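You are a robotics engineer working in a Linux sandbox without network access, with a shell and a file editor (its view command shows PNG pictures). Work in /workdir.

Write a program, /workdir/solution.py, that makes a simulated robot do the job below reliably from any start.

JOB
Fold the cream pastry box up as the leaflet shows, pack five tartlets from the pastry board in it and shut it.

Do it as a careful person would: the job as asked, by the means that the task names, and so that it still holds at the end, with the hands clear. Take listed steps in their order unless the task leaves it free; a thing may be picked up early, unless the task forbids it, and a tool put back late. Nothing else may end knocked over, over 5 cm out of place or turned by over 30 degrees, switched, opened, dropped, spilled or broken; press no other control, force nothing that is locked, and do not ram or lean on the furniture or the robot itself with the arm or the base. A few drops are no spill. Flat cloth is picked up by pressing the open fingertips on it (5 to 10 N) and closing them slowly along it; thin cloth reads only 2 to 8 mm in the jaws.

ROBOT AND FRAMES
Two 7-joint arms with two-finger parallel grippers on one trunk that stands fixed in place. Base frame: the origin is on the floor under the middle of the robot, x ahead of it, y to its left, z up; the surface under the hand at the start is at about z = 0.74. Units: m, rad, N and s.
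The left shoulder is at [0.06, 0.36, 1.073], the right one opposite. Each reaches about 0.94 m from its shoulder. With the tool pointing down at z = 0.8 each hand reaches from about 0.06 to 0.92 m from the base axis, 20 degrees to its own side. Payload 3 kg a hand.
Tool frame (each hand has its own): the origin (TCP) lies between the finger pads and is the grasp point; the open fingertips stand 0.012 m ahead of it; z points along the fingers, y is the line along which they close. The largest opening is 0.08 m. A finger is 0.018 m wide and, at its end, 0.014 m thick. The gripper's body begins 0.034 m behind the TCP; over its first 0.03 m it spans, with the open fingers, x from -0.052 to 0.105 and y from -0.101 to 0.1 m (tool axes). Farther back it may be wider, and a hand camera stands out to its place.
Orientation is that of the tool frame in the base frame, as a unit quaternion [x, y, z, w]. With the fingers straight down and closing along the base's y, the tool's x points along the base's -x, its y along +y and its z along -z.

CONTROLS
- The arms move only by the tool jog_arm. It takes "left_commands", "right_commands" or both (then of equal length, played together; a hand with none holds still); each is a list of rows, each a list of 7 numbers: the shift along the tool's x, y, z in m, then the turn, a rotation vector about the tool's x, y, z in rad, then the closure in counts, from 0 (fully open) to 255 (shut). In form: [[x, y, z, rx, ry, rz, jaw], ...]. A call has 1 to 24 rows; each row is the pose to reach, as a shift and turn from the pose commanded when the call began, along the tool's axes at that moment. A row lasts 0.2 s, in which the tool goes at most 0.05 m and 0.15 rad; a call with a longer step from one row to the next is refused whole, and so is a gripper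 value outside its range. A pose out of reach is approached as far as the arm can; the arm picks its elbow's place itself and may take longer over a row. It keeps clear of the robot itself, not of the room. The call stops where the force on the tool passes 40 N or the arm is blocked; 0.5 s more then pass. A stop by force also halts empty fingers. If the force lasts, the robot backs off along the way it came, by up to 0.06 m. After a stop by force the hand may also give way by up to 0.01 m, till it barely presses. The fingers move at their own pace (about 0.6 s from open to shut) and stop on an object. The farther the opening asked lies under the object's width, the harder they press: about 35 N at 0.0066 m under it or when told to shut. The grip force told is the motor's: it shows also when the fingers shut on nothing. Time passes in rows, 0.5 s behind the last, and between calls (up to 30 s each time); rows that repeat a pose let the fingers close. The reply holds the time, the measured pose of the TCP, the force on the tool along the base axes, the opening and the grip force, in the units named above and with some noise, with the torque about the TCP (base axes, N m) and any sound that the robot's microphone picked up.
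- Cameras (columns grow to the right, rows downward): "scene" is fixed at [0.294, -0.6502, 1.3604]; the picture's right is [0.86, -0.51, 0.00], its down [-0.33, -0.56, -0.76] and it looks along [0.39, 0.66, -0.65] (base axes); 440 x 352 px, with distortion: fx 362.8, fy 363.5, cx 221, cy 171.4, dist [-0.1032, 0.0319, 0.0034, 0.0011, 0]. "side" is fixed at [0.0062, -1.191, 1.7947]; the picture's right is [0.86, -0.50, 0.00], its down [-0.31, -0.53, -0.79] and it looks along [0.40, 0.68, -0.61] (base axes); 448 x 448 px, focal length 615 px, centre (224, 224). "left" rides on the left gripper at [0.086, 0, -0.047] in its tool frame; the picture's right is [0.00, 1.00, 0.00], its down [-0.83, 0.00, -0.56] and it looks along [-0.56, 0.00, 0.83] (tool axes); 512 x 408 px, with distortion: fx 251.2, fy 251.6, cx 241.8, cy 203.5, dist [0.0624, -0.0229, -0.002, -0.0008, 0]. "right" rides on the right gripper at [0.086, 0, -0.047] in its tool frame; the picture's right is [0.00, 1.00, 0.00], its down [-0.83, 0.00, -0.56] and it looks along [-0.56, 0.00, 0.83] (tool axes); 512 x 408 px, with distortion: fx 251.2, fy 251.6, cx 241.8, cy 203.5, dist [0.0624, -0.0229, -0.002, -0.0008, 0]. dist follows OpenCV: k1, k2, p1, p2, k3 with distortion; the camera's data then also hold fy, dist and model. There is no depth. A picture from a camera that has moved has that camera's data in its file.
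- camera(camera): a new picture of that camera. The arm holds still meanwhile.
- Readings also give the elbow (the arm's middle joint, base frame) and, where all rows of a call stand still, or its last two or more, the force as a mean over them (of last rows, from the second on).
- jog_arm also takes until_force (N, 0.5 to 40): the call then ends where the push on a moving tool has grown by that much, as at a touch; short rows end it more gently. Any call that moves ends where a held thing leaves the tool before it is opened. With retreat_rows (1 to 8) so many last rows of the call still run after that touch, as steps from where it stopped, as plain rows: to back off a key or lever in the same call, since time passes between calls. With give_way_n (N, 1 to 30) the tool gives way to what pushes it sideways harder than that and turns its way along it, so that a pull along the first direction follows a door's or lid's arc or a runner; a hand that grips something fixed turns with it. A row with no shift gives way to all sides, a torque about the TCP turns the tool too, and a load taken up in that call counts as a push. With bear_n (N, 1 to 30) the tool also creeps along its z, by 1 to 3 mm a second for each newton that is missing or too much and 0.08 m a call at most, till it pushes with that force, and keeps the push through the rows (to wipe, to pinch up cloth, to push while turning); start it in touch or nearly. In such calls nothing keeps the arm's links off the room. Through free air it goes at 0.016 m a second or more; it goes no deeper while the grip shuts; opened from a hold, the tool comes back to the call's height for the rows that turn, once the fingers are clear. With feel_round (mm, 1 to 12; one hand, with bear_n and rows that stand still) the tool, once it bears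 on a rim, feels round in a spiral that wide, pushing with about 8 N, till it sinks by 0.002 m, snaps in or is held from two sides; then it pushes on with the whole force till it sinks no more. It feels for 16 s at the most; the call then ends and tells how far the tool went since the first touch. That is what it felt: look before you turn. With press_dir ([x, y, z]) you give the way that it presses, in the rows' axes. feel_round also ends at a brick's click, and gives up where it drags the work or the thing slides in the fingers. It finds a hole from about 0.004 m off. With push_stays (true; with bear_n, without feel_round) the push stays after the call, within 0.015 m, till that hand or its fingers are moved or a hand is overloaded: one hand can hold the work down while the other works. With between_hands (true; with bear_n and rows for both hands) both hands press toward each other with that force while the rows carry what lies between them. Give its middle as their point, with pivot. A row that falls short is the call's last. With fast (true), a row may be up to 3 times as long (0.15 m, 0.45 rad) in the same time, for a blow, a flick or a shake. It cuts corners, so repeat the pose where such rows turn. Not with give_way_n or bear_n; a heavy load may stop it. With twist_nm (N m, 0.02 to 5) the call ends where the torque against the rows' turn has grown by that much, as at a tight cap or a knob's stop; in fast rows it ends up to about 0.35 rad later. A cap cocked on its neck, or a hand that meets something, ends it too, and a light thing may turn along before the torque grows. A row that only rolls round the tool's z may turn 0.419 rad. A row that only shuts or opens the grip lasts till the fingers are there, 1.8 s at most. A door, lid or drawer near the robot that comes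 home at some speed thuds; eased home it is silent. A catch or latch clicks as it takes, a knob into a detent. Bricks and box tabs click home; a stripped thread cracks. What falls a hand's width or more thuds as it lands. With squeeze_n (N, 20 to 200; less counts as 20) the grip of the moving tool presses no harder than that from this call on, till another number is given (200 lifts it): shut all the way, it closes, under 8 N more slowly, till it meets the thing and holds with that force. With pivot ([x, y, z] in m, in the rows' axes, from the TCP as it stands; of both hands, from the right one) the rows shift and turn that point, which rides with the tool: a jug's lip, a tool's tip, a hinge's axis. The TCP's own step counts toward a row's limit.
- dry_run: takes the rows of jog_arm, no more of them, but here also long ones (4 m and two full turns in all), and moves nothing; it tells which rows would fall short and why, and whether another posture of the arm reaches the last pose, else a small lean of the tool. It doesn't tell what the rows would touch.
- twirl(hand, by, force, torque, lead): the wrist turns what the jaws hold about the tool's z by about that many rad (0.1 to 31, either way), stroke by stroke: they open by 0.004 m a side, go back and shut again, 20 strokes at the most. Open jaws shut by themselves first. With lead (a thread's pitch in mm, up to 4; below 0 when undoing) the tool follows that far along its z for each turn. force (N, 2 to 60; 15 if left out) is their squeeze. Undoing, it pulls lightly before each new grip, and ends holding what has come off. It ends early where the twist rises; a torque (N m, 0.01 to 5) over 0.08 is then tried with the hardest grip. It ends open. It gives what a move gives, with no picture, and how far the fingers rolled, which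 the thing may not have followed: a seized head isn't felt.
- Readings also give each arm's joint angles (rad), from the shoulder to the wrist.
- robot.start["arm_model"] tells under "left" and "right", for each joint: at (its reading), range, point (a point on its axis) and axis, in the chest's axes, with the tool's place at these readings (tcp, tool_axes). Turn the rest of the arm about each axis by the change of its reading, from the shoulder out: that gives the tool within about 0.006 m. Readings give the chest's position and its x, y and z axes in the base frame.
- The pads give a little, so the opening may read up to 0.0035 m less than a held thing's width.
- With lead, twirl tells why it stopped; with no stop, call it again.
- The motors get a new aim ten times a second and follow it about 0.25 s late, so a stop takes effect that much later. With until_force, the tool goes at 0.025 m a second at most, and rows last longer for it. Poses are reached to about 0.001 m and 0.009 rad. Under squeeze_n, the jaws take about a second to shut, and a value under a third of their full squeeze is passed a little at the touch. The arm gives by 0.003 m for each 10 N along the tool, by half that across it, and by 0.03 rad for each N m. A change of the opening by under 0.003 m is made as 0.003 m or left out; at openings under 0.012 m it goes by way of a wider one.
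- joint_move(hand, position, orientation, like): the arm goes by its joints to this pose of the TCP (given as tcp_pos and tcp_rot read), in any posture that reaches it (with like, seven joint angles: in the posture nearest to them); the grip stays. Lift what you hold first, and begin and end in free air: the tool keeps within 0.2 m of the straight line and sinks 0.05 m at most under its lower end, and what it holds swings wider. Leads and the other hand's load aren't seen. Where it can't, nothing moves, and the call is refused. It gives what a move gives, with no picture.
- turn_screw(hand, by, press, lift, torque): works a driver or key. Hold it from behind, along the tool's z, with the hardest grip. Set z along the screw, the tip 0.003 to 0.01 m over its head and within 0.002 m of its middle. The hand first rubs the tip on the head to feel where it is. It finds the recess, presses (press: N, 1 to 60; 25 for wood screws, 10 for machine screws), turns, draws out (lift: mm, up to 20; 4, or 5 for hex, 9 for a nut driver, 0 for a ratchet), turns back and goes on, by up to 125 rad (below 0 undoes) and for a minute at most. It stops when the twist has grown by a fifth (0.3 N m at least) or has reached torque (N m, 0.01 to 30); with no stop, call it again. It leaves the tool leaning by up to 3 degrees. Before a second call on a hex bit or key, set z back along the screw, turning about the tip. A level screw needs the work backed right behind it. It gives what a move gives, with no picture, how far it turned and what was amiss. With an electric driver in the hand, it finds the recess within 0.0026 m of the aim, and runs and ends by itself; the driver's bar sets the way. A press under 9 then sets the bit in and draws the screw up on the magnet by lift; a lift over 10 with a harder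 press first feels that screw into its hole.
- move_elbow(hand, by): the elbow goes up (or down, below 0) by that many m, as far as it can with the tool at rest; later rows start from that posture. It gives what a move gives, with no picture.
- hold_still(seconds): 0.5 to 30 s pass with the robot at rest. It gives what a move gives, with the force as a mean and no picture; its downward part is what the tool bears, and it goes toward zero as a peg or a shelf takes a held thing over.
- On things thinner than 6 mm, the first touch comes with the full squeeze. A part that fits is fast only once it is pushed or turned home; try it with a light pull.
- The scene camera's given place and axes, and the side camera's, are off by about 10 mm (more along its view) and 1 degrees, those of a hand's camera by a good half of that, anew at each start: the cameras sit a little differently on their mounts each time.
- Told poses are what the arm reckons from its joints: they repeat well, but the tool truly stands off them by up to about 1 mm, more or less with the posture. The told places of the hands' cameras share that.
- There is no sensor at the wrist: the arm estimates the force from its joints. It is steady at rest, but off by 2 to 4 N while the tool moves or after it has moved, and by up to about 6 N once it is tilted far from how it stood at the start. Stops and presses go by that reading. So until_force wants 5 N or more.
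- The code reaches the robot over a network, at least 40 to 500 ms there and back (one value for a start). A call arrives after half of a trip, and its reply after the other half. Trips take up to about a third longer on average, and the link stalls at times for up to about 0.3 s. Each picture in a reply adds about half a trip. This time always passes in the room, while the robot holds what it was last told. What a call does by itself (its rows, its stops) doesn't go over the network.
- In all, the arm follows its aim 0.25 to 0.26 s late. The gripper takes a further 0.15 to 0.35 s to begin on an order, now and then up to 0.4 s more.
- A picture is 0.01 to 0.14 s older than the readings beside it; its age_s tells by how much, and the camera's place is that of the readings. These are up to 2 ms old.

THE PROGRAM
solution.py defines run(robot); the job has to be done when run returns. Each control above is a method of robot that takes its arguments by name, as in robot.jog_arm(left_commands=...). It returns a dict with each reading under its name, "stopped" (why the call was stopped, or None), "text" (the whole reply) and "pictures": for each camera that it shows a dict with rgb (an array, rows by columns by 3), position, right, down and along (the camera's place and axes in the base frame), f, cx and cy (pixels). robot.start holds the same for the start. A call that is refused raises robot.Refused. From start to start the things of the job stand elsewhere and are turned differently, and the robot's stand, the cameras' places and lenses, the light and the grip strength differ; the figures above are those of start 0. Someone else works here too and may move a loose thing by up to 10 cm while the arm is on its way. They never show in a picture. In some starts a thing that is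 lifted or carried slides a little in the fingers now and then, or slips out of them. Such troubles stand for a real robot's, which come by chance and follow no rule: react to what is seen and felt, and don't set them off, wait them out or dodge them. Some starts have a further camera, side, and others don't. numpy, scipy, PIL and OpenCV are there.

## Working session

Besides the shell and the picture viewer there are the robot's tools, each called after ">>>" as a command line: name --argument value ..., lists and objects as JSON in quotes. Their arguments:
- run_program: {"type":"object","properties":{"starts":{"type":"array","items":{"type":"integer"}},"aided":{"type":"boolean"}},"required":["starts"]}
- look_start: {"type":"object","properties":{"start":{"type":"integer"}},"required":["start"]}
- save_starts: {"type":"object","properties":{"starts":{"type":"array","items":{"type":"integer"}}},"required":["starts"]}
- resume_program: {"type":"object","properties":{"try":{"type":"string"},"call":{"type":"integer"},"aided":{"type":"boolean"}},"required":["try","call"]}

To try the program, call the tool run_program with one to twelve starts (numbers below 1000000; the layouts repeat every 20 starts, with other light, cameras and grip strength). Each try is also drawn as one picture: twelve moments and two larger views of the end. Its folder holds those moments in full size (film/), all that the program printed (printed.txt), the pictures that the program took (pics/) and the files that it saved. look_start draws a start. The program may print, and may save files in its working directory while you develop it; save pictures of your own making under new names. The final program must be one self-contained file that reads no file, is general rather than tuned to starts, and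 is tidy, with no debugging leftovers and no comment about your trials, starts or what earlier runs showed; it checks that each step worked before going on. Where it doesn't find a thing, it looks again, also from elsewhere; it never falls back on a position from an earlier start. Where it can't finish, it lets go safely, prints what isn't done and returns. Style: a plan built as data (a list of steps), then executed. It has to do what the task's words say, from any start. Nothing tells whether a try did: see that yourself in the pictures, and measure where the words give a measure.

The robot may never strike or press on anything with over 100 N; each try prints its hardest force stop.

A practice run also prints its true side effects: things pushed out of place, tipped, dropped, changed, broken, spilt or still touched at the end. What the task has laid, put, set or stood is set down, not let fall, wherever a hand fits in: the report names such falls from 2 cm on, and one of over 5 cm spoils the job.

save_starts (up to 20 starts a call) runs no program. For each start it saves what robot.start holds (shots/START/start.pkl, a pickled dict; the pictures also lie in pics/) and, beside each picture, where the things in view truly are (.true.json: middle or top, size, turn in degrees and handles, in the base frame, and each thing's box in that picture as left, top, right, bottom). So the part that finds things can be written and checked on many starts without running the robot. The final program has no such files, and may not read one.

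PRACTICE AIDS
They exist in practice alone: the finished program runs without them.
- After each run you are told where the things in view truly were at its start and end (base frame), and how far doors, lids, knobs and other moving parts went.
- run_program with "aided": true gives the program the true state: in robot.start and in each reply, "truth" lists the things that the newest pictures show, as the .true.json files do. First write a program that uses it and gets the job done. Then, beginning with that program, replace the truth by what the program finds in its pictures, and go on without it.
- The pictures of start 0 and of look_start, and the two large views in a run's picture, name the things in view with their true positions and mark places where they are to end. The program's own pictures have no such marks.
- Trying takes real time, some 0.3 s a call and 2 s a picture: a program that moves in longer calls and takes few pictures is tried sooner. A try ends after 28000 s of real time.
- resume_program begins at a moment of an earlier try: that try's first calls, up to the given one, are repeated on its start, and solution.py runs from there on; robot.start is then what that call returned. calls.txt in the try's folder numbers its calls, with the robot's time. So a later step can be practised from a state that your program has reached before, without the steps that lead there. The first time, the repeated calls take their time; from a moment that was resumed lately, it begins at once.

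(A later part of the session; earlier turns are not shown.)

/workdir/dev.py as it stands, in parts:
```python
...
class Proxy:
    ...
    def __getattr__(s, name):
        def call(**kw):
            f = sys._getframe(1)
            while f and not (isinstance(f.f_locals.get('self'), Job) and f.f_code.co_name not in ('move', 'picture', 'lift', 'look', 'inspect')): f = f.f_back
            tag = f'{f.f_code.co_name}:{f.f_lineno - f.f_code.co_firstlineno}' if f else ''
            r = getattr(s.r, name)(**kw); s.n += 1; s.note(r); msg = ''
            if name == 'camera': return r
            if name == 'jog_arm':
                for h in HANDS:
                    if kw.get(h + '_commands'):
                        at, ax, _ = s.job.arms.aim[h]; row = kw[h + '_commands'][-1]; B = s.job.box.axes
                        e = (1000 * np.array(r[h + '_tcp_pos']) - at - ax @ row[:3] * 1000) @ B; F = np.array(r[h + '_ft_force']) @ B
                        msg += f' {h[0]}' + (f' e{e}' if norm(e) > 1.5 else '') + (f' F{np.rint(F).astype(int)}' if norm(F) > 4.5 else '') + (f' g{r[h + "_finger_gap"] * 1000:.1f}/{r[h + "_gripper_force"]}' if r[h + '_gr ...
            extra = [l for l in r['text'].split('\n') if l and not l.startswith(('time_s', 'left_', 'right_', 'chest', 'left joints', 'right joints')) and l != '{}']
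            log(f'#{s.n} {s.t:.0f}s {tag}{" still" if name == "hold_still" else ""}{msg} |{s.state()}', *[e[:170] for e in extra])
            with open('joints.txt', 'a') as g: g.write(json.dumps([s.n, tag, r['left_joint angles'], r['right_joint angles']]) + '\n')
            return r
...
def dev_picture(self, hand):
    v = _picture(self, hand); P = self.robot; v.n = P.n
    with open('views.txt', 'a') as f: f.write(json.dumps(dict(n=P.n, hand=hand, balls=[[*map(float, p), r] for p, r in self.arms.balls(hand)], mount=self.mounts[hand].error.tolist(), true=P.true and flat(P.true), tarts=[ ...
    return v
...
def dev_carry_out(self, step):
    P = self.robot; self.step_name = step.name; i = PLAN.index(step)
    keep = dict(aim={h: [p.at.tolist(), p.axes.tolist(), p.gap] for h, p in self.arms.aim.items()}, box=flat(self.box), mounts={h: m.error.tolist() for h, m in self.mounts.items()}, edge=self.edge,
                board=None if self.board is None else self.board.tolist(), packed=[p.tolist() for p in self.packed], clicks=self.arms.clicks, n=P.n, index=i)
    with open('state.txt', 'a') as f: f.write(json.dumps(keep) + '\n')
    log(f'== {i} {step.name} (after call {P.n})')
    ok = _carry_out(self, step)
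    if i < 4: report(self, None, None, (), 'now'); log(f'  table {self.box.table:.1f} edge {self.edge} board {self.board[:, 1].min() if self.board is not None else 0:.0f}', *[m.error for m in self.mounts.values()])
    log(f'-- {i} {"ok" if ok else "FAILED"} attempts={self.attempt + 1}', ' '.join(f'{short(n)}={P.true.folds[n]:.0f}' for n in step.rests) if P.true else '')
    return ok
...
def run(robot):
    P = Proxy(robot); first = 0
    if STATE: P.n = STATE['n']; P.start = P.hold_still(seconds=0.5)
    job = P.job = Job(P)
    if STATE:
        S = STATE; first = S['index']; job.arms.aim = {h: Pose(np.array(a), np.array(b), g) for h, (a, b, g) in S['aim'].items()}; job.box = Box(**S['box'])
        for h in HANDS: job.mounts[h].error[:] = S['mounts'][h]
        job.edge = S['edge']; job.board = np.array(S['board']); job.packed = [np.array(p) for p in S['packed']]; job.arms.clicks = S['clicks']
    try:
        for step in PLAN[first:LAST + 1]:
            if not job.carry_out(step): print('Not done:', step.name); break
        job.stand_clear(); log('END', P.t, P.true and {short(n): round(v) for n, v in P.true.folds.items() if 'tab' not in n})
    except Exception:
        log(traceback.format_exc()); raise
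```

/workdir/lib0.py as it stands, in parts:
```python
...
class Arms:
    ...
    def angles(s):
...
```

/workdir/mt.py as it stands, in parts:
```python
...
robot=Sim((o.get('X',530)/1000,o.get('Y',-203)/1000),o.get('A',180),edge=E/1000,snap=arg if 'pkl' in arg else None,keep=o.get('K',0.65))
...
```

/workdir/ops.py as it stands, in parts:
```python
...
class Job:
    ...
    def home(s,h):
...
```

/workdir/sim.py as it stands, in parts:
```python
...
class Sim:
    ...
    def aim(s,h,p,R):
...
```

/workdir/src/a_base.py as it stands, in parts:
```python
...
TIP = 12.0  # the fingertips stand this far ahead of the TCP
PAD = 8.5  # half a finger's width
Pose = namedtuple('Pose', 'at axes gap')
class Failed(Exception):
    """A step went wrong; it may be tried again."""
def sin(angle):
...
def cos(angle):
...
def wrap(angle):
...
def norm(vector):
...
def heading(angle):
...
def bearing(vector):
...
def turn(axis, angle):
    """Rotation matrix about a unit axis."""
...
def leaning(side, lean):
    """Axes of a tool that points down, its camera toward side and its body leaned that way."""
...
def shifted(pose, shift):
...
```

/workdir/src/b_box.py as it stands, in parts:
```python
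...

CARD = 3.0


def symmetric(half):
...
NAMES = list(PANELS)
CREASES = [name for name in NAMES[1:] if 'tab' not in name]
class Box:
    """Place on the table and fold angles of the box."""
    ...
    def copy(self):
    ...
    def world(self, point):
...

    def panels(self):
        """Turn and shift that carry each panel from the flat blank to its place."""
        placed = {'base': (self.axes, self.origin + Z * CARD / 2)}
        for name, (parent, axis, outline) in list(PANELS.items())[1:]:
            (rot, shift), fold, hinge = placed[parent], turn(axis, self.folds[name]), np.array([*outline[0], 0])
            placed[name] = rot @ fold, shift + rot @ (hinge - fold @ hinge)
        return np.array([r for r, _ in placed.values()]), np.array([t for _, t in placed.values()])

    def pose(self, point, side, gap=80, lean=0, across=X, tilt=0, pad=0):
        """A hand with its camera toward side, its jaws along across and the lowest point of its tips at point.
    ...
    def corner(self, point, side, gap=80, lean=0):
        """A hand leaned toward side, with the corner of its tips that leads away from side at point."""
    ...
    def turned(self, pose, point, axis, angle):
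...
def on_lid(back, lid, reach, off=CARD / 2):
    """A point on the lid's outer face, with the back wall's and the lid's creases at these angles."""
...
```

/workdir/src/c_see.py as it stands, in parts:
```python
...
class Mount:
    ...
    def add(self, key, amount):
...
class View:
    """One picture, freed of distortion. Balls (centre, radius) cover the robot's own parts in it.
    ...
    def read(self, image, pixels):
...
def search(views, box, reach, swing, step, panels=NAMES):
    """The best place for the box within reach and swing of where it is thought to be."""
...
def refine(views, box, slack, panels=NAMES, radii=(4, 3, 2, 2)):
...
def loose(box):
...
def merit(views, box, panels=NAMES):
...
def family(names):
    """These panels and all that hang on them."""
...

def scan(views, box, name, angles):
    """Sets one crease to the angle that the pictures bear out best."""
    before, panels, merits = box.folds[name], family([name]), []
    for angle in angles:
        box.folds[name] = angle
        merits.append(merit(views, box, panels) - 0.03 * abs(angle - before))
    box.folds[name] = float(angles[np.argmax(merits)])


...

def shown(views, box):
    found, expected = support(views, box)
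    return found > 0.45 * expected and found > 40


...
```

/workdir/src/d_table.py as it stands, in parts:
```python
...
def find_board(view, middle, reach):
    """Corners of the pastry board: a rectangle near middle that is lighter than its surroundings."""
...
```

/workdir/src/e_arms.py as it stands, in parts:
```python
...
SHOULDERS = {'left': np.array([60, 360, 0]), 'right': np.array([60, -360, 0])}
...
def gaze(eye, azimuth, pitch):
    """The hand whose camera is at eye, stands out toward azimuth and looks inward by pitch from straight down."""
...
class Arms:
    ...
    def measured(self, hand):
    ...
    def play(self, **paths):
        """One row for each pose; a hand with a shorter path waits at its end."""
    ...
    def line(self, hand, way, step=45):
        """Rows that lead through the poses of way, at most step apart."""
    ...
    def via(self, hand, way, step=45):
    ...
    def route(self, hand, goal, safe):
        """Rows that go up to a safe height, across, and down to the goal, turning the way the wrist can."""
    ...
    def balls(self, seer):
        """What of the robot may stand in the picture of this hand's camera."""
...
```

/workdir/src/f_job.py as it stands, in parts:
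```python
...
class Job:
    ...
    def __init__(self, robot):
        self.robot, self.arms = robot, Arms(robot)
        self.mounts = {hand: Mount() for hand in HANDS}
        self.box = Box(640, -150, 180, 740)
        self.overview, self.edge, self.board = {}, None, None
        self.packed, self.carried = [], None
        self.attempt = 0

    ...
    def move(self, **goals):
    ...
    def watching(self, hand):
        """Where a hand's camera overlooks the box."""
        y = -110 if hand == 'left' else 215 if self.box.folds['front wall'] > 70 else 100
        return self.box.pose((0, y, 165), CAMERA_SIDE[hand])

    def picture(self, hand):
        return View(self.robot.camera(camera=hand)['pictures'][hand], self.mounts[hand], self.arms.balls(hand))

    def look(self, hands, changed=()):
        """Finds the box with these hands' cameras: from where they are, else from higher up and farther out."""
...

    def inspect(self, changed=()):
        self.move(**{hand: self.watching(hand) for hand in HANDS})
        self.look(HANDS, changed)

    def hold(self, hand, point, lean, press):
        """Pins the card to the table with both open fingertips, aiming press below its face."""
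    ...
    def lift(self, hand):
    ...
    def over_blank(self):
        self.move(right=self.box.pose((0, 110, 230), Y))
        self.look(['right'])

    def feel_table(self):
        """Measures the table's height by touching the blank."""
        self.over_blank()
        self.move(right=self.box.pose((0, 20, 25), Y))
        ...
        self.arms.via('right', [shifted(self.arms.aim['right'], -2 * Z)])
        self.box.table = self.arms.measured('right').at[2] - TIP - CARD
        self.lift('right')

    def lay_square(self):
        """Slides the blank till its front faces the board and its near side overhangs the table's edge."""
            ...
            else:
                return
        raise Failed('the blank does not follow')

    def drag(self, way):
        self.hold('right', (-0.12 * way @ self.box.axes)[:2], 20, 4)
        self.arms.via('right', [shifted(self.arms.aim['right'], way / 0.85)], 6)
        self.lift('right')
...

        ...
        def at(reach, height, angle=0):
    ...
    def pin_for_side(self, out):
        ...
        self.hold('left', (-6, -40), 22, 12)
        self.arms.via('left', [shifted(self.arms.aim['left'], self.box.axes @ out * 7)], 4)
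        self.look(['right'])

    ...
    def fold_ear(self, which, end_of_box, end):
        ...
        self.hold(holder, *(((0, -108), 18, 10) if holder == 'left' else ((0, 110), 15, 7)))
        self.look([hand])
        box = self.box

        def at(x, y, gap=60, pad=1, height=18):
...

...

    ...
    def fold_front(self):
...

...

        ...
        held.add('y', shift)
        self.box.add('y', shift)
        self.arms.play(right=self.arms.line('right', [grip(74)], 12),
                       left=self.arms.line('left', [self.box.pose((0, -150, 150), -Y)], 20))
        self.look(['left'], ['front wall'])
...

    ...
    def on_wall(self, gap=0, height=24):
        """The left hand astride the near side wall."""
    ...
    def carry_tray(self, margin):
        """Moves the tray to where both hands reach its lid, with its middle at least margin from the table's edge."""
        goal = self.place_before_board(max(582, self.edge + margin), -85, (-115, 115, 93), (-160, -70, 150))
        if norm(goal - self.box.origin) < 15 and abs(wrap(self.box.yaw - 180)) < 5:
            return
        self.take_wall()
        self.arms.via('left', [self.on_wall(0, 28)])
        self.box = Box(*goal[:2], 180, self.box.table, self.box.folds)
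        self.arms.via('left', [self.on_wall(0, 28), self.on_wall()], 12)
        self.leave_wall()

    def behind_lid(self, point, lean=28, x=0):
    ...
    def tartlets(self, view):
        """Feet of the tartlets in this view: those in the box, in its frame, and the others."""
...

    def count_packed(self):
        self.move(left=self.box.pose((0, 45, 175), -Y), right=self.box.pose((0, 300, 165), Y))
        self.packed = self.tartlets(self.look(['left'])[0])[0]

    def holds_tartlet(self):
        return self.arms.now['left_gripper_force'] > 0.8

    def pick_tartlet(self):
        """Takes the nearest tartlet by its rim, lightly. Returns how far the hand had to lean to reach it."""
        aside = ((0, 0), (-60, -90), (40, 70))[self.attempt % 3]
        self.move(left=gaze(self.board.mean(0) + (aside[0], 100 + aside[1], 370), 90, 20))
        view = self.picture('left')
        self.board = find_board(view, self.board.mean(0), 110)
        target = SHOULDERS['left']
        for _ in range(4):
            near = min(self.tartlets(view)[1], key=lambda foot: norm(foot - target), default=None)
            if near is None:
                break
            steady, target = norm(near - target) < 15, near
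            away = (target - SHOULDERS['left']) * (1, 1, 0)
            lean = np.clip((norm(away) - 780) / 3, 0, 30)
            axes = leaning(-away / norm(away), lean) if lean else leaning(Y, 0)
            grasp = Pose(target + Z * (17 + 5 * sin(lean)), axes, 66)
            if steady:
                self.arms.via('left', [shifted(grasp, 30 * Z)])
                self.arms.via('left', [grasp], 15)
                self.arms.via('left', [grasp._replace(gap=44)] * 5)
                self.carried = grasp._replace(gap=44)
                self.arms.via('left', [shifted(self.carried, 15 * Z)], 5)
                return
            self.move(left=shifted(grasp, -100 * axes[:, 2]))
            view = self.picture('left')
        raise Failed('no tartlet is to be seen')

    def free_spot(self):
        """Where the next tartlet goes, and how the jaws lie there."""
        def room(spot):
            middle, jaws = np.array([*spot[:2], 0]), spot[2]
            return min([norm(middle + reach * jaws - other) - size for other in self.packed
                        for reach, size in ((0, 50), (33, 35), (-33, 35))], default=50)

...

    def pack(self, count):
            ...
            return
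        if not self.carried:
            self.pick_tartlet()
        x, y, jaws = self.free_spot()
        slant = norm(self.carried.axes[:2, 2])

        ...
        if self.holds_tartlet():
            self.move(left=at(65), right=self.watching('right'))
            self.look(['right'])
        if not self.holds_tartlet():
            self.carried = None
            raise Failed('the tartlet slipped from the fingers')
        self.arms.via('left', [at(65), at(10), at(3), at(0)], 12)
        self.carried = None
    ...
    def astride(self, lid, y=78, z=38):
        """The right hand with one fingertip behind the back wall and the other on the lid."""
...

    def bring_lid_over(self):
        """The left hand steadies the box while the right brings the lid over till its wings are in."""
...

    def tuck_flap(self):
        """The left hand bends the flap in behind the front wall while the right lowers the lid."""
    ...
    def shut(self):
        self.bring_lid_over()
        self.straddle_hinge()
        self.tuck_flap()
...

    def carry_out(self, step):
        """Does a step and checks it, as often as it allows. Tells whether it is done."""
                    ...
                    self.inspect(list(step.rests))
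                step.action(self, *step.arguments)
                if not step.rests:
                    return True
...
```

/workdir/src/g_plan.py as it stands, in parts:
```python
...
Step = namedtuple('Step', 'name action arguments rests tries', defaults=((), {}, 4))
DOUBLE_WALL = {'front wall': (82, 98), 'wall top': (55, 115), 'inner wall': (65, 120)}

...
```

View /workdir/tmp/a.png

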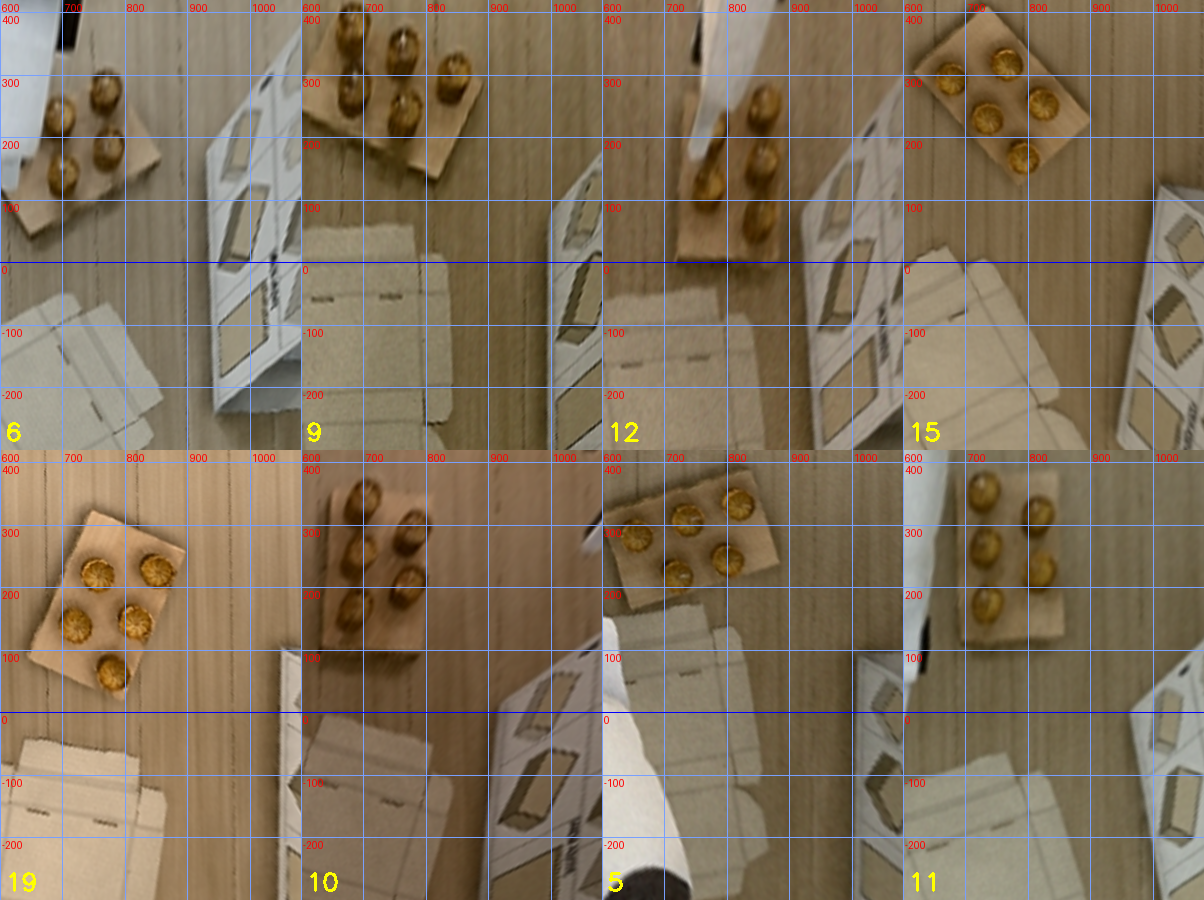

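```bash
cd /workdir; python3 - <<'E'
def sub(fn,*pairs):
    s=open(fn).read()
    for a,b in pairs:
        assert s.count(a)==1,(s.count(a),a)
        s=s.replace(a,b)
    open(fn,'w').write(s)
open('ed.py','w').write('''def sub(fn,*pairs):
    s=open(fn).read()
    for a,b in pairs:
        assert s.count(a)==1,(s.count(a),a)
        s=s.replace(a,b)
    open(fn,'w').write(s)
def between(fn,a,b,new):
    s=open(fn).read(); assert s.count(a)==1,(s.count(a),a); i=s.index(a); j=s.index(b,i+1); open(fn,'w').write(s[:i]+new+s[j:])
J='src/f_job.py'
''')
exec(open('ed.py').read())
sub('src/b_box.py',('''    def panels(self):''','''    def distance(self, other):
        """Roughly how far the rim stands from that of the other box."""
        return norm(self.origin - other.origin) + 2.5 * abs(wrap(self.yaw - other.yaw))

    def panels(self):'''))
between('src/c_see.py','def scan(','def shown(','''def scan(views, box, name, angles, doubt):
    """Sets one crease to the angle that the pictures bear out best; each degree of change costs doubt."""
    before, panels, merits = box.folds[name], family([name]), []
    for angle in angles:
        box.folds[name] = angle
        merits.append(merit(views, box, panels) - doubt * abs(angle - before))
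    box.folds[name] = float(angles[np.argmax(merits)])


def fit_folds(views, box, changed):
    bent = [name for name in CREASES if name in changed or box.folds[name] > 2]
    for name in bent:
        if name in changed:
            scan(views, box, name, np.arange(0, 112, 3), 0.08)
        else:
            scan(views, box, name, box.folds[name] + np.arange(-12, 13, 3), 0.4)
    refine(views, box, loose(box) + [(box, name, 2 if name in changed else 0.7) for name in bent], radii=(3, 2, 2))
    return box


def locate(views, guess, changed=(), reach=110, swing=25):
    """The box as the views show it, near guess; the creases in changed may have sprung back or stand at any angle."""
    steady = [name for name in NAMES if name not in family(changed)]
    guesses, boxes = [guess], []
    if len(changed) > 1:
        guesses.append(guess.copy())
        guesses[1].folds.update({name: SPRING * guess.folds[name] for name in changed})
    for guess in guesses:
        places = [search(views, box, 15, 5, 3, steady) for box in (guess, search(views, guess, reach, swing, 9, steady))]
        for box in places:
            refine(views, box, loose(box), steady)
        boxes.append(fit_folds(views, max(places, key=lambda box: merit(views, box, steady)), changed))
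    return max(boxes, key=lambda box: merit(views, box))


''')
sub('src/b_box.py',("CARD = 3.0\n","CARD = 3.0\nSPRING = 0.58  # share of a right-angled fold that stays when it is let go\n"))
sub(J,("        self.overview, self.edge, self.board = {}, None, None\n","        self.overview, self.edge, self.board, self.home = {}, None, None, None\n"),
('''        y = -110 if hand''','''        if self.box.folds['back wall'] > 30:
            eye = np.array((-50, -230, 300) if hand == 'left' else (220, 150, 300))
            return gaze(self.box.world(eye), self.box.yaw + bearing(eye), 40)
        y = -110 if hand'''),
('''        return View(self.robot.camera(camera=hand)['pictures'][hand], self.mounts[hand], self.arms.balls(hand))
''','''        return View(self.robot.camera(camera=hand)['pictures'][hand], self.mounts[hand], self.arms.balls(hand),
                    self.edge and (self.edge, self.box.table))
'''),
('''    def inspect(self''','''    def confirm(self, hand):
        """Looks again while the other hand is on the box, which must not have strayed meanwhile."""
        before = self.box
        self.look([hand])
        if self.box.distance(before) > 22:
            raise Failed('the box has moved')

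    def inspect(self'''),
('''        self.box.table = self.arms.measured('right').at[2] - TIP - CARD
        self.lift('right')
''','''        self.box.table = self.arms.measured('right').at[2] - TIP - CARD
        self.move(right=self.box.pose((0, 110, 230), Y))
        self.confirm('right')
'''),
('''            else:
                return
        raise Failed('the blank does not follow')''','''            else:
                self.home = self.box.copy()
                return
        raise Failed('the blank does not follow')'''),
('''        self.hold('right', (-0.12 * way @ self.box.axes)[:2], 20, 4)
''','''        spot = 110 * Y * (max(self.box.folds['near side'], self.box.folds['far side']) > 55)
        self.hold('right', (spot - 0.12 * way @ self.box.axes)[:2], 20, 4)
'''),
('''out * 7)], 4)
        self.look(['right'])''','''out * 7)], 4)
        self.confirm('right')'''),
('''18, 10)
        self.look(['right'])''','''18, 10)
        self.confirm('right')'''),
('''        self.look([hand])
        box = self.box
''','''        self.confirm(hand)
        box = self.box
'''),
('''        self.box.add('y', shift)
''','''        self.box.add('y', shift)
        self.home = held
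'''),
('''        if norm(goal - self.box.origin) < 15 and abs(wrap(self.box.yaw - 180)) < 5:
            return
''','''        self.home = Box(*goal[:2], 180, self.box.table, self.box.folds)
        if self.box.distance(self.home) < 20:
            return
'''),
('''        self.box = Box(*goal[:2], 180, self.box.table, self.box.folds)
        self.arms.via('left', [self.on_wall(0, 28), self.on_wall()], 12)''','''        self.box = self.home.copy()
        self.arms.via('left', [self.on_wall(0, 28), self.on_wall()], 12)'''),
('''    def carry_out(self, step):''','''    def put_back(self):
        """Brings the box back to its working place if it has strayed from there."""
        if self.home and self.box.distance(self.home) > 45:
            if self.box.folds['front wall'] < 70:
                self.lay_square()
            else:
                self.carry_tray(self.home.x - self.edge)
            self.inspect()

    def carry_out(self, step):'''),
('''                step.action(self, *step.arguments)
''','''                if not self.carried:
                    self.put_back()
                step.action(self, *step.arguments)
'''))
between(J,'    def count_packed(self):','    def free_spot(','''    def count_packed(self):
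        self.move(left=gaze(self.box.world((0, -25, 270)), self.box.yaw - 90, 20),
                  right=self.box.pose((0, 290, 170), Y))
        self.packed = self.tartlets(self.look(['left'])[0])[0]

    def holds_tartlet(self):
        return self.arms.now['left_gripper_force'] > 0.8

    def grasp_for(self, foot, others):
        """The left hand round a tartlet's rim: clear of the others, and leaned if it is far away."""
        def room(azimuth):
            return min([45] + [norm(foot + reach * heading(azimuth + 90) - other)
                               for other in others for reach in (-40, 40) if norm(other - foot) > 20])

        back = (SHOULDERS['left'] - foot) * (1, 1, 0)
        lean = np.clip((norm(back) - 780) / 3, 0, 30)
        side = heading(max((bearing(back) + angle for angle in (0, -30, 30, -60, -90, -120)), key=room))
        axes = turn(np.cross(Z, back) / norm(back), lean) @ leaning(side, 0)
        return Pose(foot + Z * (17 + 5 * sin(lean)), axes, 66)

    def reach_tartlet(self):
        """Comes down over the nearest tartlet in stages, and starts anew whenever that has moved."""
        aside = ((0, 0), (-60, -90), (40, 70))[self.attempt % 3]
        self.move(left=gaze(self.board.mean(0) + (aside[0], 100 + aside[1], 370), 90, 20))
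        view = self.picture('left')
        self.board = find_board(view, self.board.mean(0), 110)
        target, grasp, height = SHOULDERS['left'], None, None
        for _ in range(8):
            loose_ones = self.tartlets(view)[1]
            if not loose_ones:
                break
            foot = min(loose_ones, key=lambda foot: norm(foot - target))
            if height == 28 and norm(foot - target) < 8:
                return grasp
            height = 28 if height == 100 and norm(foot - target) < 15 else 100
            target, grasp = foot, self.grasp_for(foot, loose_ones)
            hover = shifted(grasp, -height * grasp.axes[:, 2])
            self.arms.play(left=self.arms.route('left', hover, hover.at[2]))
            view = self.picture('left')
        raise Failed('no tartlet is to be seen')

    def fetch_tartlet(self):
        """Takes a tartlet lightly by its rim and brings it, low over the table, to the front of the box."""
        grasp = self.reach_tartlet()
        self.arms.via('left', [grasp], 15)
        self.arms.via('left', [grasp._replace(gap=44)] * 5)
        self.carried = grasp._replace(gap=44)
        self.arms.via('left', [shifted(self.carried, 12 * Z)], 5)
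        if self.holds_tartlet():
            self.arms.via('left', [shifted(self.carried, 26 * Z), self.box.pose((0, -125, 43), -Y, 44),
                                   self.box.pose((0, -105, 65), -Y, 44)], 25)

''')
sub(J,('''            self.pick_tartlet()
''','''            self.fetch_tartlet()
'''),
('''            self.move(left=at(65), right=self.watching('right'))
''','''            self.arms.via('left', [at(56)], 25)
'''),
("[at(65), at(10), at(3), at(0)]","[at(56), at(10), at(3), at(0)]"),
("'the tartlet slipped from the fingers'","'the tartlet is not in the fingers'"))
between(J,'    def bring_lid_over(self):','    def tuck_flap(','''    def on_wall_top(self, height, y=0):
        return self.box.pose((0, y - 70.5 + PAD * cos(48), height), -Y, lean=48)

    def raise_lid(self):
        """The left hand pins the box by its front wall while the right brings the lid up and past upright."""
        bend, inward = self.box.folds['lid'], Y * sin(32) + Z * cos(32)

        def under(back, depth):
            return self.behind_lid(on_lid(back - 0.75 * bend, bend, 139.5) - depth * inward, 32, -18)

        self.move(left=self.on_wall_top(60), right=self.behind_lid(325 * Y + 60 * Z, 32, -18))
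        self.arms.via('left', [self.on_wall_top(44)], 3)
        self.arms.via('right', [self.behind_lid(320 * Y + 16 * Z, 32, -18), under(9, 14)], 10)
        self.arms.via('right', [under(back, 16 - (back - 9) / 12) for back in range(13, 59, 5)]
                      + [self.behind_lid(on_lid(back - 0.75 * bend, bend, 124), 30, -18) for back in range(66, 91, 6)],
                      20)
        self.arms.via('right', [self.behind_lid(on_lid(90, lid, reach), 28, -18)
                                for lid, reach in ((10, 118), (17, 115), (24, 114), (30, 114), (36, 114))], 12)

    def straddle_hinge(self, lid=38):
        """The right hand turns on the lid till one finger holds it and the other backs the box; the left leaves."""
        flat, middle = self.astride(lid, *on_lid(90, lid, -14)[1:]), on_lid(90, lid, 26)
        spin = [shifted(self.box.turned(flat, middle, Y * cos(lid) + Z * sin(lid), angle),
                        self.box.axes @ (on_lid(90, lid, 26 + 0.9 * angle) - middle - X * angle / 5))
                for angle in range(90, -1, -10)]
        self.arms.via('right', spin + [self.astride(lid, 88), self.astride(lid + 3)], 12)
        self.arms.via('left', [self.on_wall_top(54), self.on_wall_top(58, -20), self.on_wall_top(75, -80)], 12)
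        self.arms.play(right=[self.astride(angle) for angle in np.linspace(lid + 3, 63, 9)],
                       left=self.arms.line('left', [self.box.pose((0, -170, 120), -Y, lean=15)]))
        self.box.folds.update({'back wall': 88, 'lid': 65})
        self.confirm('left')
        self.arms.via('right', [self.astride(63)], 4)

''')
sub(J,("        self.bring_lid_over()\n","        self.raise_lid()\n"))
sub('src/g_plan.py',("DOUBLE_WALL = {'front wall': (82, 98), 'wall top': (55, 115), 'inner wall': (65, 120)}","DOUBLE_WALL = {'near side': (80, 100), 'far side': (80, 100), 'front wall': (82, 98), 'wall top': (55, 115),\n               'inner wall': (65, 120)}"))
sub('dev.py',("clicks=self.arms.clicks,","home=self.home and flat(self.home), clicks=self.arms.clicks,"),("job.edge = S['edge'];","job.home = S.get('home') and Box(**S['home']); job.edge = S['edge'];"),("hand=hand, balls","hand=hand, edge=self.edge, balls"),("'look', 'inspect')","'look', 'inspect', 'confirm')"))
E
python3 v7.py 056_start26; LOAD=0.1 N=c python3 mt.py 26 26 tmp/a20.pkl 2>&1 | cut -c1-230
```

```text
start26 raise the near side [88, 89] [0.2 0.4 0.1] 0.93/627 NS=37/39 0.8s
start26 raise the far side [106, 107] [0.2 0.  0.1] 0.93/605 FS=38/40 0.7s
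start26 fold the far side up [118, 119] [0.4 0.6 0.1] 0.89/595 FS=79/79 0.7s
start26 fold the near side up [130, 131] [0.3 0.4 0.1] 0.92/648 NS=80/79 0.7s
start26 fold the near back ear i [145, 146] [0.1 0.3 0.1] 0.92/672 NBE=90/90 0.8s
start26 fold the far back ear in [160, 161] [0.2 0.5 0.1] 0.92/680 FBE=92/92 0.9s
start26 fold the near front ear  [175, 176] [0.2 0.6 0. ] 0.89/649 NFE=90/90 0.9s
start26 fold the far front ear i [190, 191] [ 0.4  0.6 -0. ] 0.91/653 FFE=91/90 0.9s
start26 raise the front wall and [201] [ 0.3  0.2 -0.2] 0.83/265 FW=45/43 0.5s
start26 raise the front wall and [228, 229] [ 4.1 -0.5 -0.8] 0.76/537 NS=81/89 FS=77/90 FW=89/90 WT=96/80 IW=93/99 2.3s
start26 press the tabs into thei [234, 235] [-0.  -0.   0.2] 0.88/618 FW=89/89 WT=84/86 IW=105/93 2.4s
start26 move the tray within rea [242, 243] [ 0.4 -0.2  0.1] 0.90/589 NFE=84/90 FW=86/89 WT=80/86 1.0s
start26 crease the back wall and [258, 259] [0.3 0.3 0.5] 0.87/625 WT=95/86 BW=5/5 lid=5/5 2.3s
start26 fold the far wing in [268, 269] [ 0.  -0.4 -0.3] 0.87/658 WT=95/86 FW=90/91 1.2s
start26 fold the near wing in [278, 279] [0.1 0.4 0.4] 0.85/650 NFE=84/90 WT=94/86 NW=87/91 1.3s
start26 fold the flap in [288, 289] [ 0.4 -0.1  0.4] 0.86/655 NFE=101/90 flap=48/48 1.3s
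start26 move the tray wholly ont [296, 297] [-0.1  0.2  0.3] 0.86/596 FW=90/89 1.3s
start26 shut the lid [442, 443] [ 0.8 -0.3  0.4] 0.80/230 FBE=81/89 WT=97/86 BW=51/52 lid=55/55 flap=42/36 2.5s
start26 shut the lid [445, 446] [ 1.2 -0.1  0.4] 0.84/293 WT=97/86 BW=51/52 lid=56/55 2.2s
start26 shut the lid [457, 458] [ 0.5 -0.5  0.4] 0.81/276 WT=98/86 BW=51/52 lid=57/55 2.2s
start26 shut the lid [469, 470] [ 1.3 -0.2  0.2] 0.83/301 NFE=83/90 WT=97/86 BW=51/52 lid=54/55 2.1s
== 26 shut the lid (after call 0)
#1 353s raise_lid:7 l r |(590 -89 180) NS=89 FS=89 NFE=90 FFE=90 NBE=91 FBE=91 FW=89 WT=85 IW=95 BW=8 lid=6 flap=52 NW=92 FW=92
#2 354s raise_lid:8 l e[-0.   0.2  7. ] F[ 0  0 17] | WT=91 IW=89 {L.pada|wall top 9, L.padb|wall top 9}
#3 357s raise_lid:9 r | BW=5 flap=66 {L.pada|wall top 9, L.padb|wall top 9, R.body|lid flap 1}
#4 361s raise_lid:10 r | BW=71 lid=26 flap=53 {L.pada|wall top 9, L.padb|wall top 9, R.body|lid flap 1, R.fingera|lid 0, R.fingerb|lid 0, R.pada|lid 1, R.padb|lid 1}
#5 363s raise_lid:13 r | BW=89 lid=37 {L.pada|wall top 9, L.padb|wall top 9, R.pada|lid 1, R.padb|lid 1}
#6 368s straddle_hinge:6 r g79.7/0.7 |(590 -89 180 t1) lid=39 {L.pada|wall top 9, L.padb|wall top 9, R.pada|lid 1, R.padb|lid 1, R.fingera|lid 3, R.fingerb|lid 3}
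#7 370s straddle_hinge:7 l |(590 -79 180) WT=85 IW=94 lid=34 {L.pada|wall top 3, L.padb|wall top 3, R.fingera|lid 3, R.pada|lid 1}
#8 373s straddle_hinge:8 l r | lid=57 {R.fingera|lid 3}
#9 374s straddle_hinge:12 r |(590 -70 180) {R.fingera|lid 4}
#10 375s tuck_flap:6 l | {R.fingera|lid 3}
#11 378s tuck_flap:7 l | flap=112 {R.fingera|lid 10, L.pada|lid flap 2, L.padb|lid flap 2, R.pada|lid 0}
#12 379s tuck_flap:11 l r e[-0.   1.4  2.2] F[0 3 5] | lid=60 {R.fingera|lid 9, R.pada|lid 1, L.pada|lid flap 2, L.padb|lid flap 2}
#13 380s tuck_flap:11 l r e[-0.   1.4  2.3] F[0 3 6] | lid=62 flap=116 {R.fingera|lid 7, R.pada|lid 1, L.pada|lid flap 2, L.padb|lid flap 2}
#14 380s tuck_flap:11 l r e[-0.   1.4  2.2] F[0 3 6] | lid=64 flap=118 {R.fingera|lid 7, R.pada|lid 2, L.pada|lid flap 2, L.padb|lid flap 2}
#15 381s tuck_flap:11 l r e[-0.   1.6  2.9] F[0 4 7] | lid=66 {R.fingera|lid 6, R.pada|lid 2, L.pada|lid flap 2, L.padb|lid flap 2}
#16 382s tuck_flap:11 l e[-0.  -0.6 -1.6] r e[-0.   2.1  4.1] F[ 0  5 10] | flap=119 {R.fingera|lid 8, R.pada|lid 4, L.pada|lid flap 2, L.padb|lid flap 2}
#17 383s tuck_flap:11 l e[-0.  -0.5 -2.4] F[ 0 -1 -6] r e[-0.   2.4  5.7] F[ 0  6 14] |(590 -69 180) flap=121 {R.fingera|lid 11, R.pada|lid 5, L.pada|lid flap 3, L.padb|lid flap 2}
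#18 383s tuck_flap:11 l r e[-0.   1.1  3.8] F[ 0  3 10] | lid=72 flap=126 {R.fingera|lid 19, R.pada|lid 5, L.pada|lid flap 3, L.padb|lid flap 3}
#19 386s tuck_flap:13 l | flap=94 {R.fingera|lid 6, R.pada|lid 4, L.pada|lid flap 1, L.padb|lid flap 2}
#20 386s tuck_flap:15 r e[-0.   1.8  5.6] F[ 0  4 14] | {R.fingera|lid 9, R.pada|lid 6}
#21 387s tuck_flap:15 r e[-0.   2.8  8.8] F[ 0  7 22] | WT=89 IW=91 lid=73 {R.fingera|lid 14, R.pada|lid 10}
#22 388s tuck_flap:15 r e[-0.   3.6 11.8] F[ 0  9 30] | WT=92 IW=88 {R.fingera|lid 31, R.pada|lid 5}
#23 389s tuck_flap:15 r e[-0.   4.5 15.5] F[ 0 11 39] g79.6/1.0 |(590 -68 180) {R.fingera|lid 40}
#24 389s tuck_flap:15 r e[-0.   4.8 17.9] F[ 0 12 45] g79.4/1.4 | WT=94 IW=86 right FORCE 46 row 0 {R.fingera|lid 47}
#25 390s tuck_flap:16 still |
#26 393s tuck_flap:17 r |(590 -26 180) WT=85 IW=94 BW=50 lid=40 flap=70 {R.fingera|lid 35, R.pada|lid 5}
#27 394s tuck_flap:19 still |
#28 396s carry_out:12 l r |
!! shut the lid: the back wall rests at 50 degrees, the lid rests at 40 degrees
shut the lid: the back wall rests at 50 degrees, the lid rests at 40 degrees
-- 26 FAILED attempts=1 BW=50 lid=40
```

```bash
cd /workdir; python3 - <<'E'
exec(open('ed.py').read())
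between(J,'    def on_wall_top(self','    def tuck_flap(','''    def bring_lid_over(self):
        """The left hand pins the box by its front wall while the right brings the lid over till its wings are in."""
        bend, inward = self.box.folds['lid'], Y * sin(32) + Z * cos(32)

        def steady(height, y=0):
            return self.box.pose((0, y - 70.5 + PAD * cos(48), height), -Y, lean=48)

        def under(back, depth):
            return self.behind_lid(on_lid(back - 0.75 * bend, bend, 139.5) - depth * inward, 32, -18)

        def over(*way):
            return [self.behind_lid(on_lid(90, lid, reach), 28, -18) for lid, reach in way]

        self.move(left=steady(60), right=self.behind_lid(325 * Y + 60 * Z, 32, -18))
        self.arms.via('left', [steady(44)], 3)
        self.arms.via('right', [self.behind_lid(320 * Y + 16 * Z, 32, -18), under(9, 14)], 10)
        self.arms.via('right', [under(back, 16 - (back - 9) / 12) for back in range(13, 59, 5)]
                      + [self.behind_lid(on_lid(back - 0.75 * bend, bend, 124), 30, -18) for back in range(66, 91, 6)],
                      20)
        self.arms.via('right', over((10, 118), (17, 115), (24, 114), (30, 114), (34, 114), (38, 114), (42, 114)), 12)
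        self.arms.via('left', [steady(54), steady(58, -20), steady(75, -80)], 12)
        self.arms.via('right', over((46, 114), (50, 113), (56, 112), (63, 110)), 6)
        self.box.folds.update({'back wall': 88, 'lid': 65})

    def straddle_hinge(self):
        """The left hand keeps the lid down while the right one turns to hold both lid and back wall."""
        def on_top(rise, y=0):
            return self.box.corner(on_lid(90, 63, 126) + (22, y, rise), -Y, 80, 30)

        self.arms.via('left', [on_top(20, -85), on_top(12)], 25)
        self.arms.via('left', [on_top(-2)], 4)
        off = shifted(self.arms.aim['right'], 14 * Z)
        self.arms.via('right', [off, shifted(off, self.box.axes @ (0, 75, -15)), self.astride(63, 90, 58)], 20)
        self.arms.via('right', [self.astride(63, 88, 42), self.astride(63)], 4)
        self.arms.via('left', [on_top(15)], 4)
        self.arms.via('left', [on_top(20, -70), self.box.pose((0, -170, 120), -Y, lean=15)])
        self.confirm('left')
        self.arms.via('right', [self.astride(63)], 4)

''')
sub(J,("        self.raise_lid()\n","        self.bring_lid_over()\n"))
E
LOAD=0.1 N=c python3 mt.py 26 26 tmp/a20.pkl 2>&1 | cut -c1-200
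```

```text
== 26 shut the lid (after call 0)
#1 353s bring_lid_over:13 l r |(590 -89 180) NS=89 FS=89 NFE=90 FFE=90 NBE=91 FBE=91 FW=89 WT=85 IW=95 BW=8 lid=6 flap=52 NW=92 FW=92
#2 354s bring_lid_over:14 l e[-0.   0.2  7. ] F[ 0  0 17] | WT=91 IW=89 {L.pada|wall top 9, L.padb|wall top 9}
#3 357s bring_lid_over:15 r | BW=5 flap=66 {L.pada|wall top 9, L.padb|wall top 9, R.body|lid flap 1}
#4 361s bring_lid_over:16 r | BW=71 lid=26 flap=53 {L.pada|wall top 9, L.padb|wall top 9, R.body|lid flap 1, R.fingera|lid 0, R.fingerb|lid 0, R.pada|lid 1, R.padb|lid 1}
#5 363s bring_lid_over:19 r | BW=90 lid=42 {L.pada|wall top 9, L.padb|wall top 9, R.pada|lid 1, R.padb|lid 1}
#6 366s bring_lid_over:20 l | WT=85 IW=94 {L.pada|wall top 2, L.padb|wall top 2, R.pada|lid 1, R.padb|lid 1}
#7 368s bring_lid_over:21 r | BW=85 lid=69 {R.pada|lid 1, R.padb|lid 1, R.fingera|lid 1, R.fingerb|lid 1}
#8 370s straddle_hinge:5 l | {R.fingera|lid 1, R.fingerb|lid 1}
#9 371s straddle_hinge:6 l |(590 -92 180) lid=74 CLEAR 8 block block ..4.. CLEAR 6 block block CLEAR 6 block block {R.fingera|lid 1, R.fingerb|lid 1, L.fingera|lid flap 2, L.fingerb|lid flap 2}
#10 375s straddle_hinge:8 r | CLEAR 6 block block ..5.. CLEAR 1 block hand CLEAR 2 block hand {L.fingera|lid flap 2, L.fingerb|lid flap 1}
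#11 377s straddle_hinge:9 r e[0.  2.6 1.4] F[0 6 4] g80.3/0.8 | lid=72 CLEAR 8 block hand {L.fingera|lid flap 3, L.fingerb|lid flap 2, R.padb|back wall 7}
#12 378s straddle_hinge:10 l | BW=89 lid=64 {R.padb|back wall 6, L.fingera|lid flap 3, L.fingerb|lid flap 2, R.pada|lid 2}
#13 379s straddle_hinge:11 l | {R.padb|back wall 1, R.pada|lid 2}
#14 380s straddle_hinge:13 r | BW=86 lid=67 {R.pada|lid 2}
#15 381s tuck_flap:6 l | {R.pada|lid 2}
#16 384s tuck_flap:7 l | flap=91 {R.pada|lid 3, L.fingera|lid flap 1, L.fingerb|lid flap 1, L.pada|lid flap 1, L.padb|lid flap 1}
#17 385s tuck_flap:11 l r g79.7/0.7 | lid=70 {R.fingera|lid 1, R.pada|lid 5, L.pada|lid flap 1, L.padb|lid flap 1}
#18 386s tuck_flap:11 l r g79.7/0.7 | lid=72 flap=96 {R.pada|lid 5, L.pada|lid flap 1, L.padb|lid flap 1}
#19 387s tuck_flap:11 l r g79.7/0.7 | lid=74 flap=99 {R.pada|lid 5, L.pada|lid flap 1, L.padb|lid flap 1}
#20 388s tuck_flap:11 l r e[0.  1.1 1.3] | flap=100 {R.pada|lid 4, L.pada|lid flap 1, L.padb|lid flap 1}
#21 388s tuck_flap:11 l r e[0.  1.2 2.5] F[0 3 6] | {R.fingera|lid 1, R.pada|lid 6, L.pada|lid flap 1, L.padb|lid flap 1}
#22 389s tuck_flap:11 l e[-0.  -1.3 -1.1] r e[0.  1.4 3.1] F[0 3 8] | lid=76 flap=102 {R.fingera|lid 3, R.pada|lid 7, L.pada|lid flap 2, L.padb|lid flap 2}
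#23 390s tuck_flap:11 l e[-0.  -1.4 -1.2] F[ 0 -4 -3] r e[-0.   1.5  3.3] F[0 4 8] | lid=77 flap=100 {R.fingera|lid 3, R.pada|lid 7, L.pada|lid flap 2, L.padb|lid flap 2}
#24 392s tuck_flap:13 l | BW=88 lid=79 flap=94 {R.fingera|lid 2, R.pada|lid 6, L.pada|lid flap 2, L.padb|lid flap 1}
#25 393s tuck_flap:15 r e[-0.   0.7  1.4] | lid=81 {R.pada|lid 4}
#26 394s tuck_flap:15 r e[-0.   0.7  1.5] | lid=84 {R.pada|lid 4}
#27 394s tuck_flap:15 r e[-0.   0.7  1.4] | lid=86 {R.pada|lid 4}
#28 395s tuck_flap:15 r | BW=90 lid=89 flap=91 {R.pada|lid 4}
#29 396s tuck_flap:15 r e[-0.   0.8  1.4] g79.7/0.7 | lid=91 flap=89 {R.pada|lid 4}
#30 396s tuck_flap:16 still |
#31 400s tuck_flap:17 r |(590 -85 180) BW=51 lid=53 flap=57 {R.pada|lid 2, R.padb|back wall 2, R.fingera|lid 1, R.fingera|lid flap 0}
#32 400s tuck_flap:19 still |
#33 402s carry_out:12 l r |
!! shut the lid: the back wall rests at 50 degrees, the lid rests at 52 degrees
shut the lid: the back wall rests at 50 degrees, the lid rests at 52 degrees
-- 26 FAILED attempts=1 BW=50 lid=52
```

```bash
cd /workdir; python3 - <<'E'
exec(open('ed.py').read())
sub(J,("return self.box.corner(on_lid(90, 63, 126) + (22, y, rise), -Y, 80, 30)","return self.box.pose(on_lid(90, 63, 127) + (28, y + PAD * cos(36), rise), -Y, lean=36)"),
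("over((10, 118), (17, 115), (24, 114), (30, 114), (34, 114), (38, 114), (42, 114))","over((10, 116), (17, 110), (24, 105), (30, 102), (34, 102), (38, 102), (42, 102))"),
("over((46, 114), (50, 113), (56, 112), (63, 110))","over((46, 102), (50, 102), (56, 101), (62, 99))"),
("[on_top(20, -85), on_top(12)]","[on_top(22, -95), on_top(14, -10)]"),("[on_top(-2)], 4","[on_top(6), on_top(-1.5)], 4"),("on_top(20, -70), self","on_top(20, -80), self"))
E
for o in dy=0 dy=3,dx=2,da=1 dy=-3,dz=1.5; do LOAD=0.1 N=c python3 mt.py 26 26 tmp/a20.pkl $o 2>&1 | cut -c1-170 | sed -n '6,16p;23p;26p;30p'; done
```

```text
#5 363s bring_lid_over:19 r | BW=90 lid=42 {L.pada|wall top 9, L.padb|wall top 9, R.pada|lid 1, R.padb|lid 1}
#6 366s bring_lid_over:20 l | WT=85 IW=94 {L.pada|wall top 2, L.padb|wall top 2, R.pada|lid 1, R.padb|lid 1}
#7 368s bring_lid_over:21 r | BW=86 lid=66 {R.pada|lid 1, R.padb|lid 1, R.fingera|lid 1, R.fingerb|lid 1}
#8 370s straddle_hinge:5 l | {R.fingera|lid 1, R.fingerb|lid 1}
#9 371s straddle_hinge:6 l | BW=84 lid=70 {R.fingera|lid 1, R.fingerb|lid 1, L.pada|lid 1, L.padb|lid 1}
#10 375s straddle_hinge:8 r |(591 -89 180) BW=87 lid=68 CLEAR 7 block hand ..4.. CLEAR 2 block hand CLEAR 4 block hand2 {L.pada|lid 1, L.padb|lid 1, R.fingera|lid 2}
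#11 377s straddle_hinge:9 r | {R.fingera|lid 2, L.padb|lid 1, L.pada|lid 1, R.pada|lid 0}
#12 378s straddle_hinge:10 l | lid=66 {L.pada|lid 0, L.padb|lid 0, R.pada|lid 2}
#13 380s straddle_hinge:11 l | {R.pada|lid 2}
#14 380s straddle_hinge:13 r | {R.pada|lid 3}
#15 382s tuck_flap:6 l | {R.pada|lid 2}
#22 389s tuck_flap:11 l e[ 0.  -1.2 -1.1] r e[0.2 1.3 3.2] F[1 3 8] | lid=75 flap=103 {R.fingera|lid 3, R.pada|lid 7, L.pada|lid flap 2, L.padb|lid flap 2}
#25 393s tuck_flap:15 r e[0.1 0.7 1.4] | lid=81 {R.pada|lid 4}
#29 396s tuck_flap:15 r e[0.1 1.  1.4] g79.6/1.0 | lid=91 flap=89 {R.pada|lid 4}
#5 363s bring_lid_over:19 r |(590 -89 180) BW=90 lid=40 {L.fingera|wall top 9, L.fingerb|wall top 2, R.padb|lid 2}
#6 366s bring_lid_over:20 l |(590 -88 180) WT=85 IW=94 {L.fingera|wall top 2, R.padb|lid 3}
#7 368s bring_lid_over:21 r | BW=86 lid=66 {R.padb|lid 2, R.fingerb|lid 2}
#8 370s straddle_hinge:5 l | {R.fingerb|lid 2}
#9 371s straddle_hinge:6 l | BW=84 lid=69 {R.fingerb|lid 2, L.pada|lid 2}
#10 375s straddle_hinge:8 r |(591 -88 180) BW=86 lid=67 CLEAR 7 block hand ..4.. CLEAR 2 block hand CLEAR 4 block hand2 {L.pada|lid 2, R.fingera|lid 3}
#11 377s straddle_hinge:9 r | {L.pada|lid 2, R.fingera|lid 2}
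#12 378s straddle_hinge:10 l | lid=64 {L.pada|lid 1, R.fingera|lid 1, R.pada|lid 1}
#13 380s straddle_hinge:11 l | {R.fingera|lid 1, R.pada|lid 1}
#14 380s straddle_hinge:13 r |(591 -87 180) BW=89 {R.fingera|lid 1, R.pada|lid 1}
#15 382s tuck_flap:6 l | {R.fingera|lid 1, R.pada|lid 1}
#22 389s tuck_flap:11 l e[-0.  -1.1 -1.1] r e[-0.1  1.2  3.3] F[0 3 8] | {R.fingera|lid 2, R.pada|lid 6, L.padb|lid flap 3}
#25 393s tuck_flap:15 r e[-0.1  0.6  1.4] | lid=82 {R.fingera|lid 1, R.pada|lid 4}
#29 396s tuck_flap:15 r | lid=91 {R.pada|lid 4}
#5 363s bring_lid_over:19 r |(590 -89 180) BW=90 lid=42 {L.pada|wall top 7, L.padb|wall top 7, R.pada|lid 1, R.padb|lid 1}
#6 366s bring_lid_over:20 l | WT=85 IW=94 {L.pada|wall top 1, L.padb|wall top 1, R.pada|lid 1, R.padb|lid 1}
#7 368s bring_lid_over:21 r | BW=87 lid=66 {R.pada|lid 1, R.padb|lid 1, R.fingera|lid 1, R.fingerb|lid 1}
#8 370s straddle_hinge:5 l | {R.fingera|lid 1, R.fingerb|lid 1}
#9 371s straddle_hinge:6 l | BW=85 lid=70 {R.fingera|lid 1, R.fingerb|lid 1, L.pada|lid 1, L.padb|lid 1}
#10 375s straddle_hinge:8 r |(591 -89 180) BW=87 lid=68 CLEAR 7 block hand ..4.. CLEAR 2 block hand CLEAR 4 block hand2 {L.pada|lid 1, L.padb|lid 1, R.fingera|lid 2}
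#11 377s straddle_hinge:9 r | BW=89 lid=64 {R.fingera|lid 2, L.padb|lid 1, L.pada|lid 1, R.padb|back wall 2}
#12 378s straddle_hinge:10 l | lid=62 {R.padb|back wall 1, L.pada|lid 1, L.padb|lid 1, R.pada|lid 2}
#13 380s straddle_hinge:11 l | {R.pada|lid 2}
#14 380s straddle_hinge:13 r |(592 -89 180) {R.pada|lid 2}
#15 382s tuck_flap:6 l | {R.pada|lid 2}
#22 389s tuck_flap:11 l e[-0.  -1.3 -1. ] r e[0.2 1.7 2.8] F[0 4 7] g79.8/0.6 | lid=73 {R.fingera|lid 3, R.pada|lid 6, L.pada|lid flap 2, L.padb|lid flap 2}
#25 393s tuck_flap:15 r e[0.1 1.  1.4] g79.7/0.6 | lid=79 flap=96 {R.fingera|lid 1, R.pada|lid 4}
#29 396s tuck_flap:15 r e[0.1 1.  1.3] g79.6/1.0 | lid=90 flap=90 {R.pada|lid 4}
```

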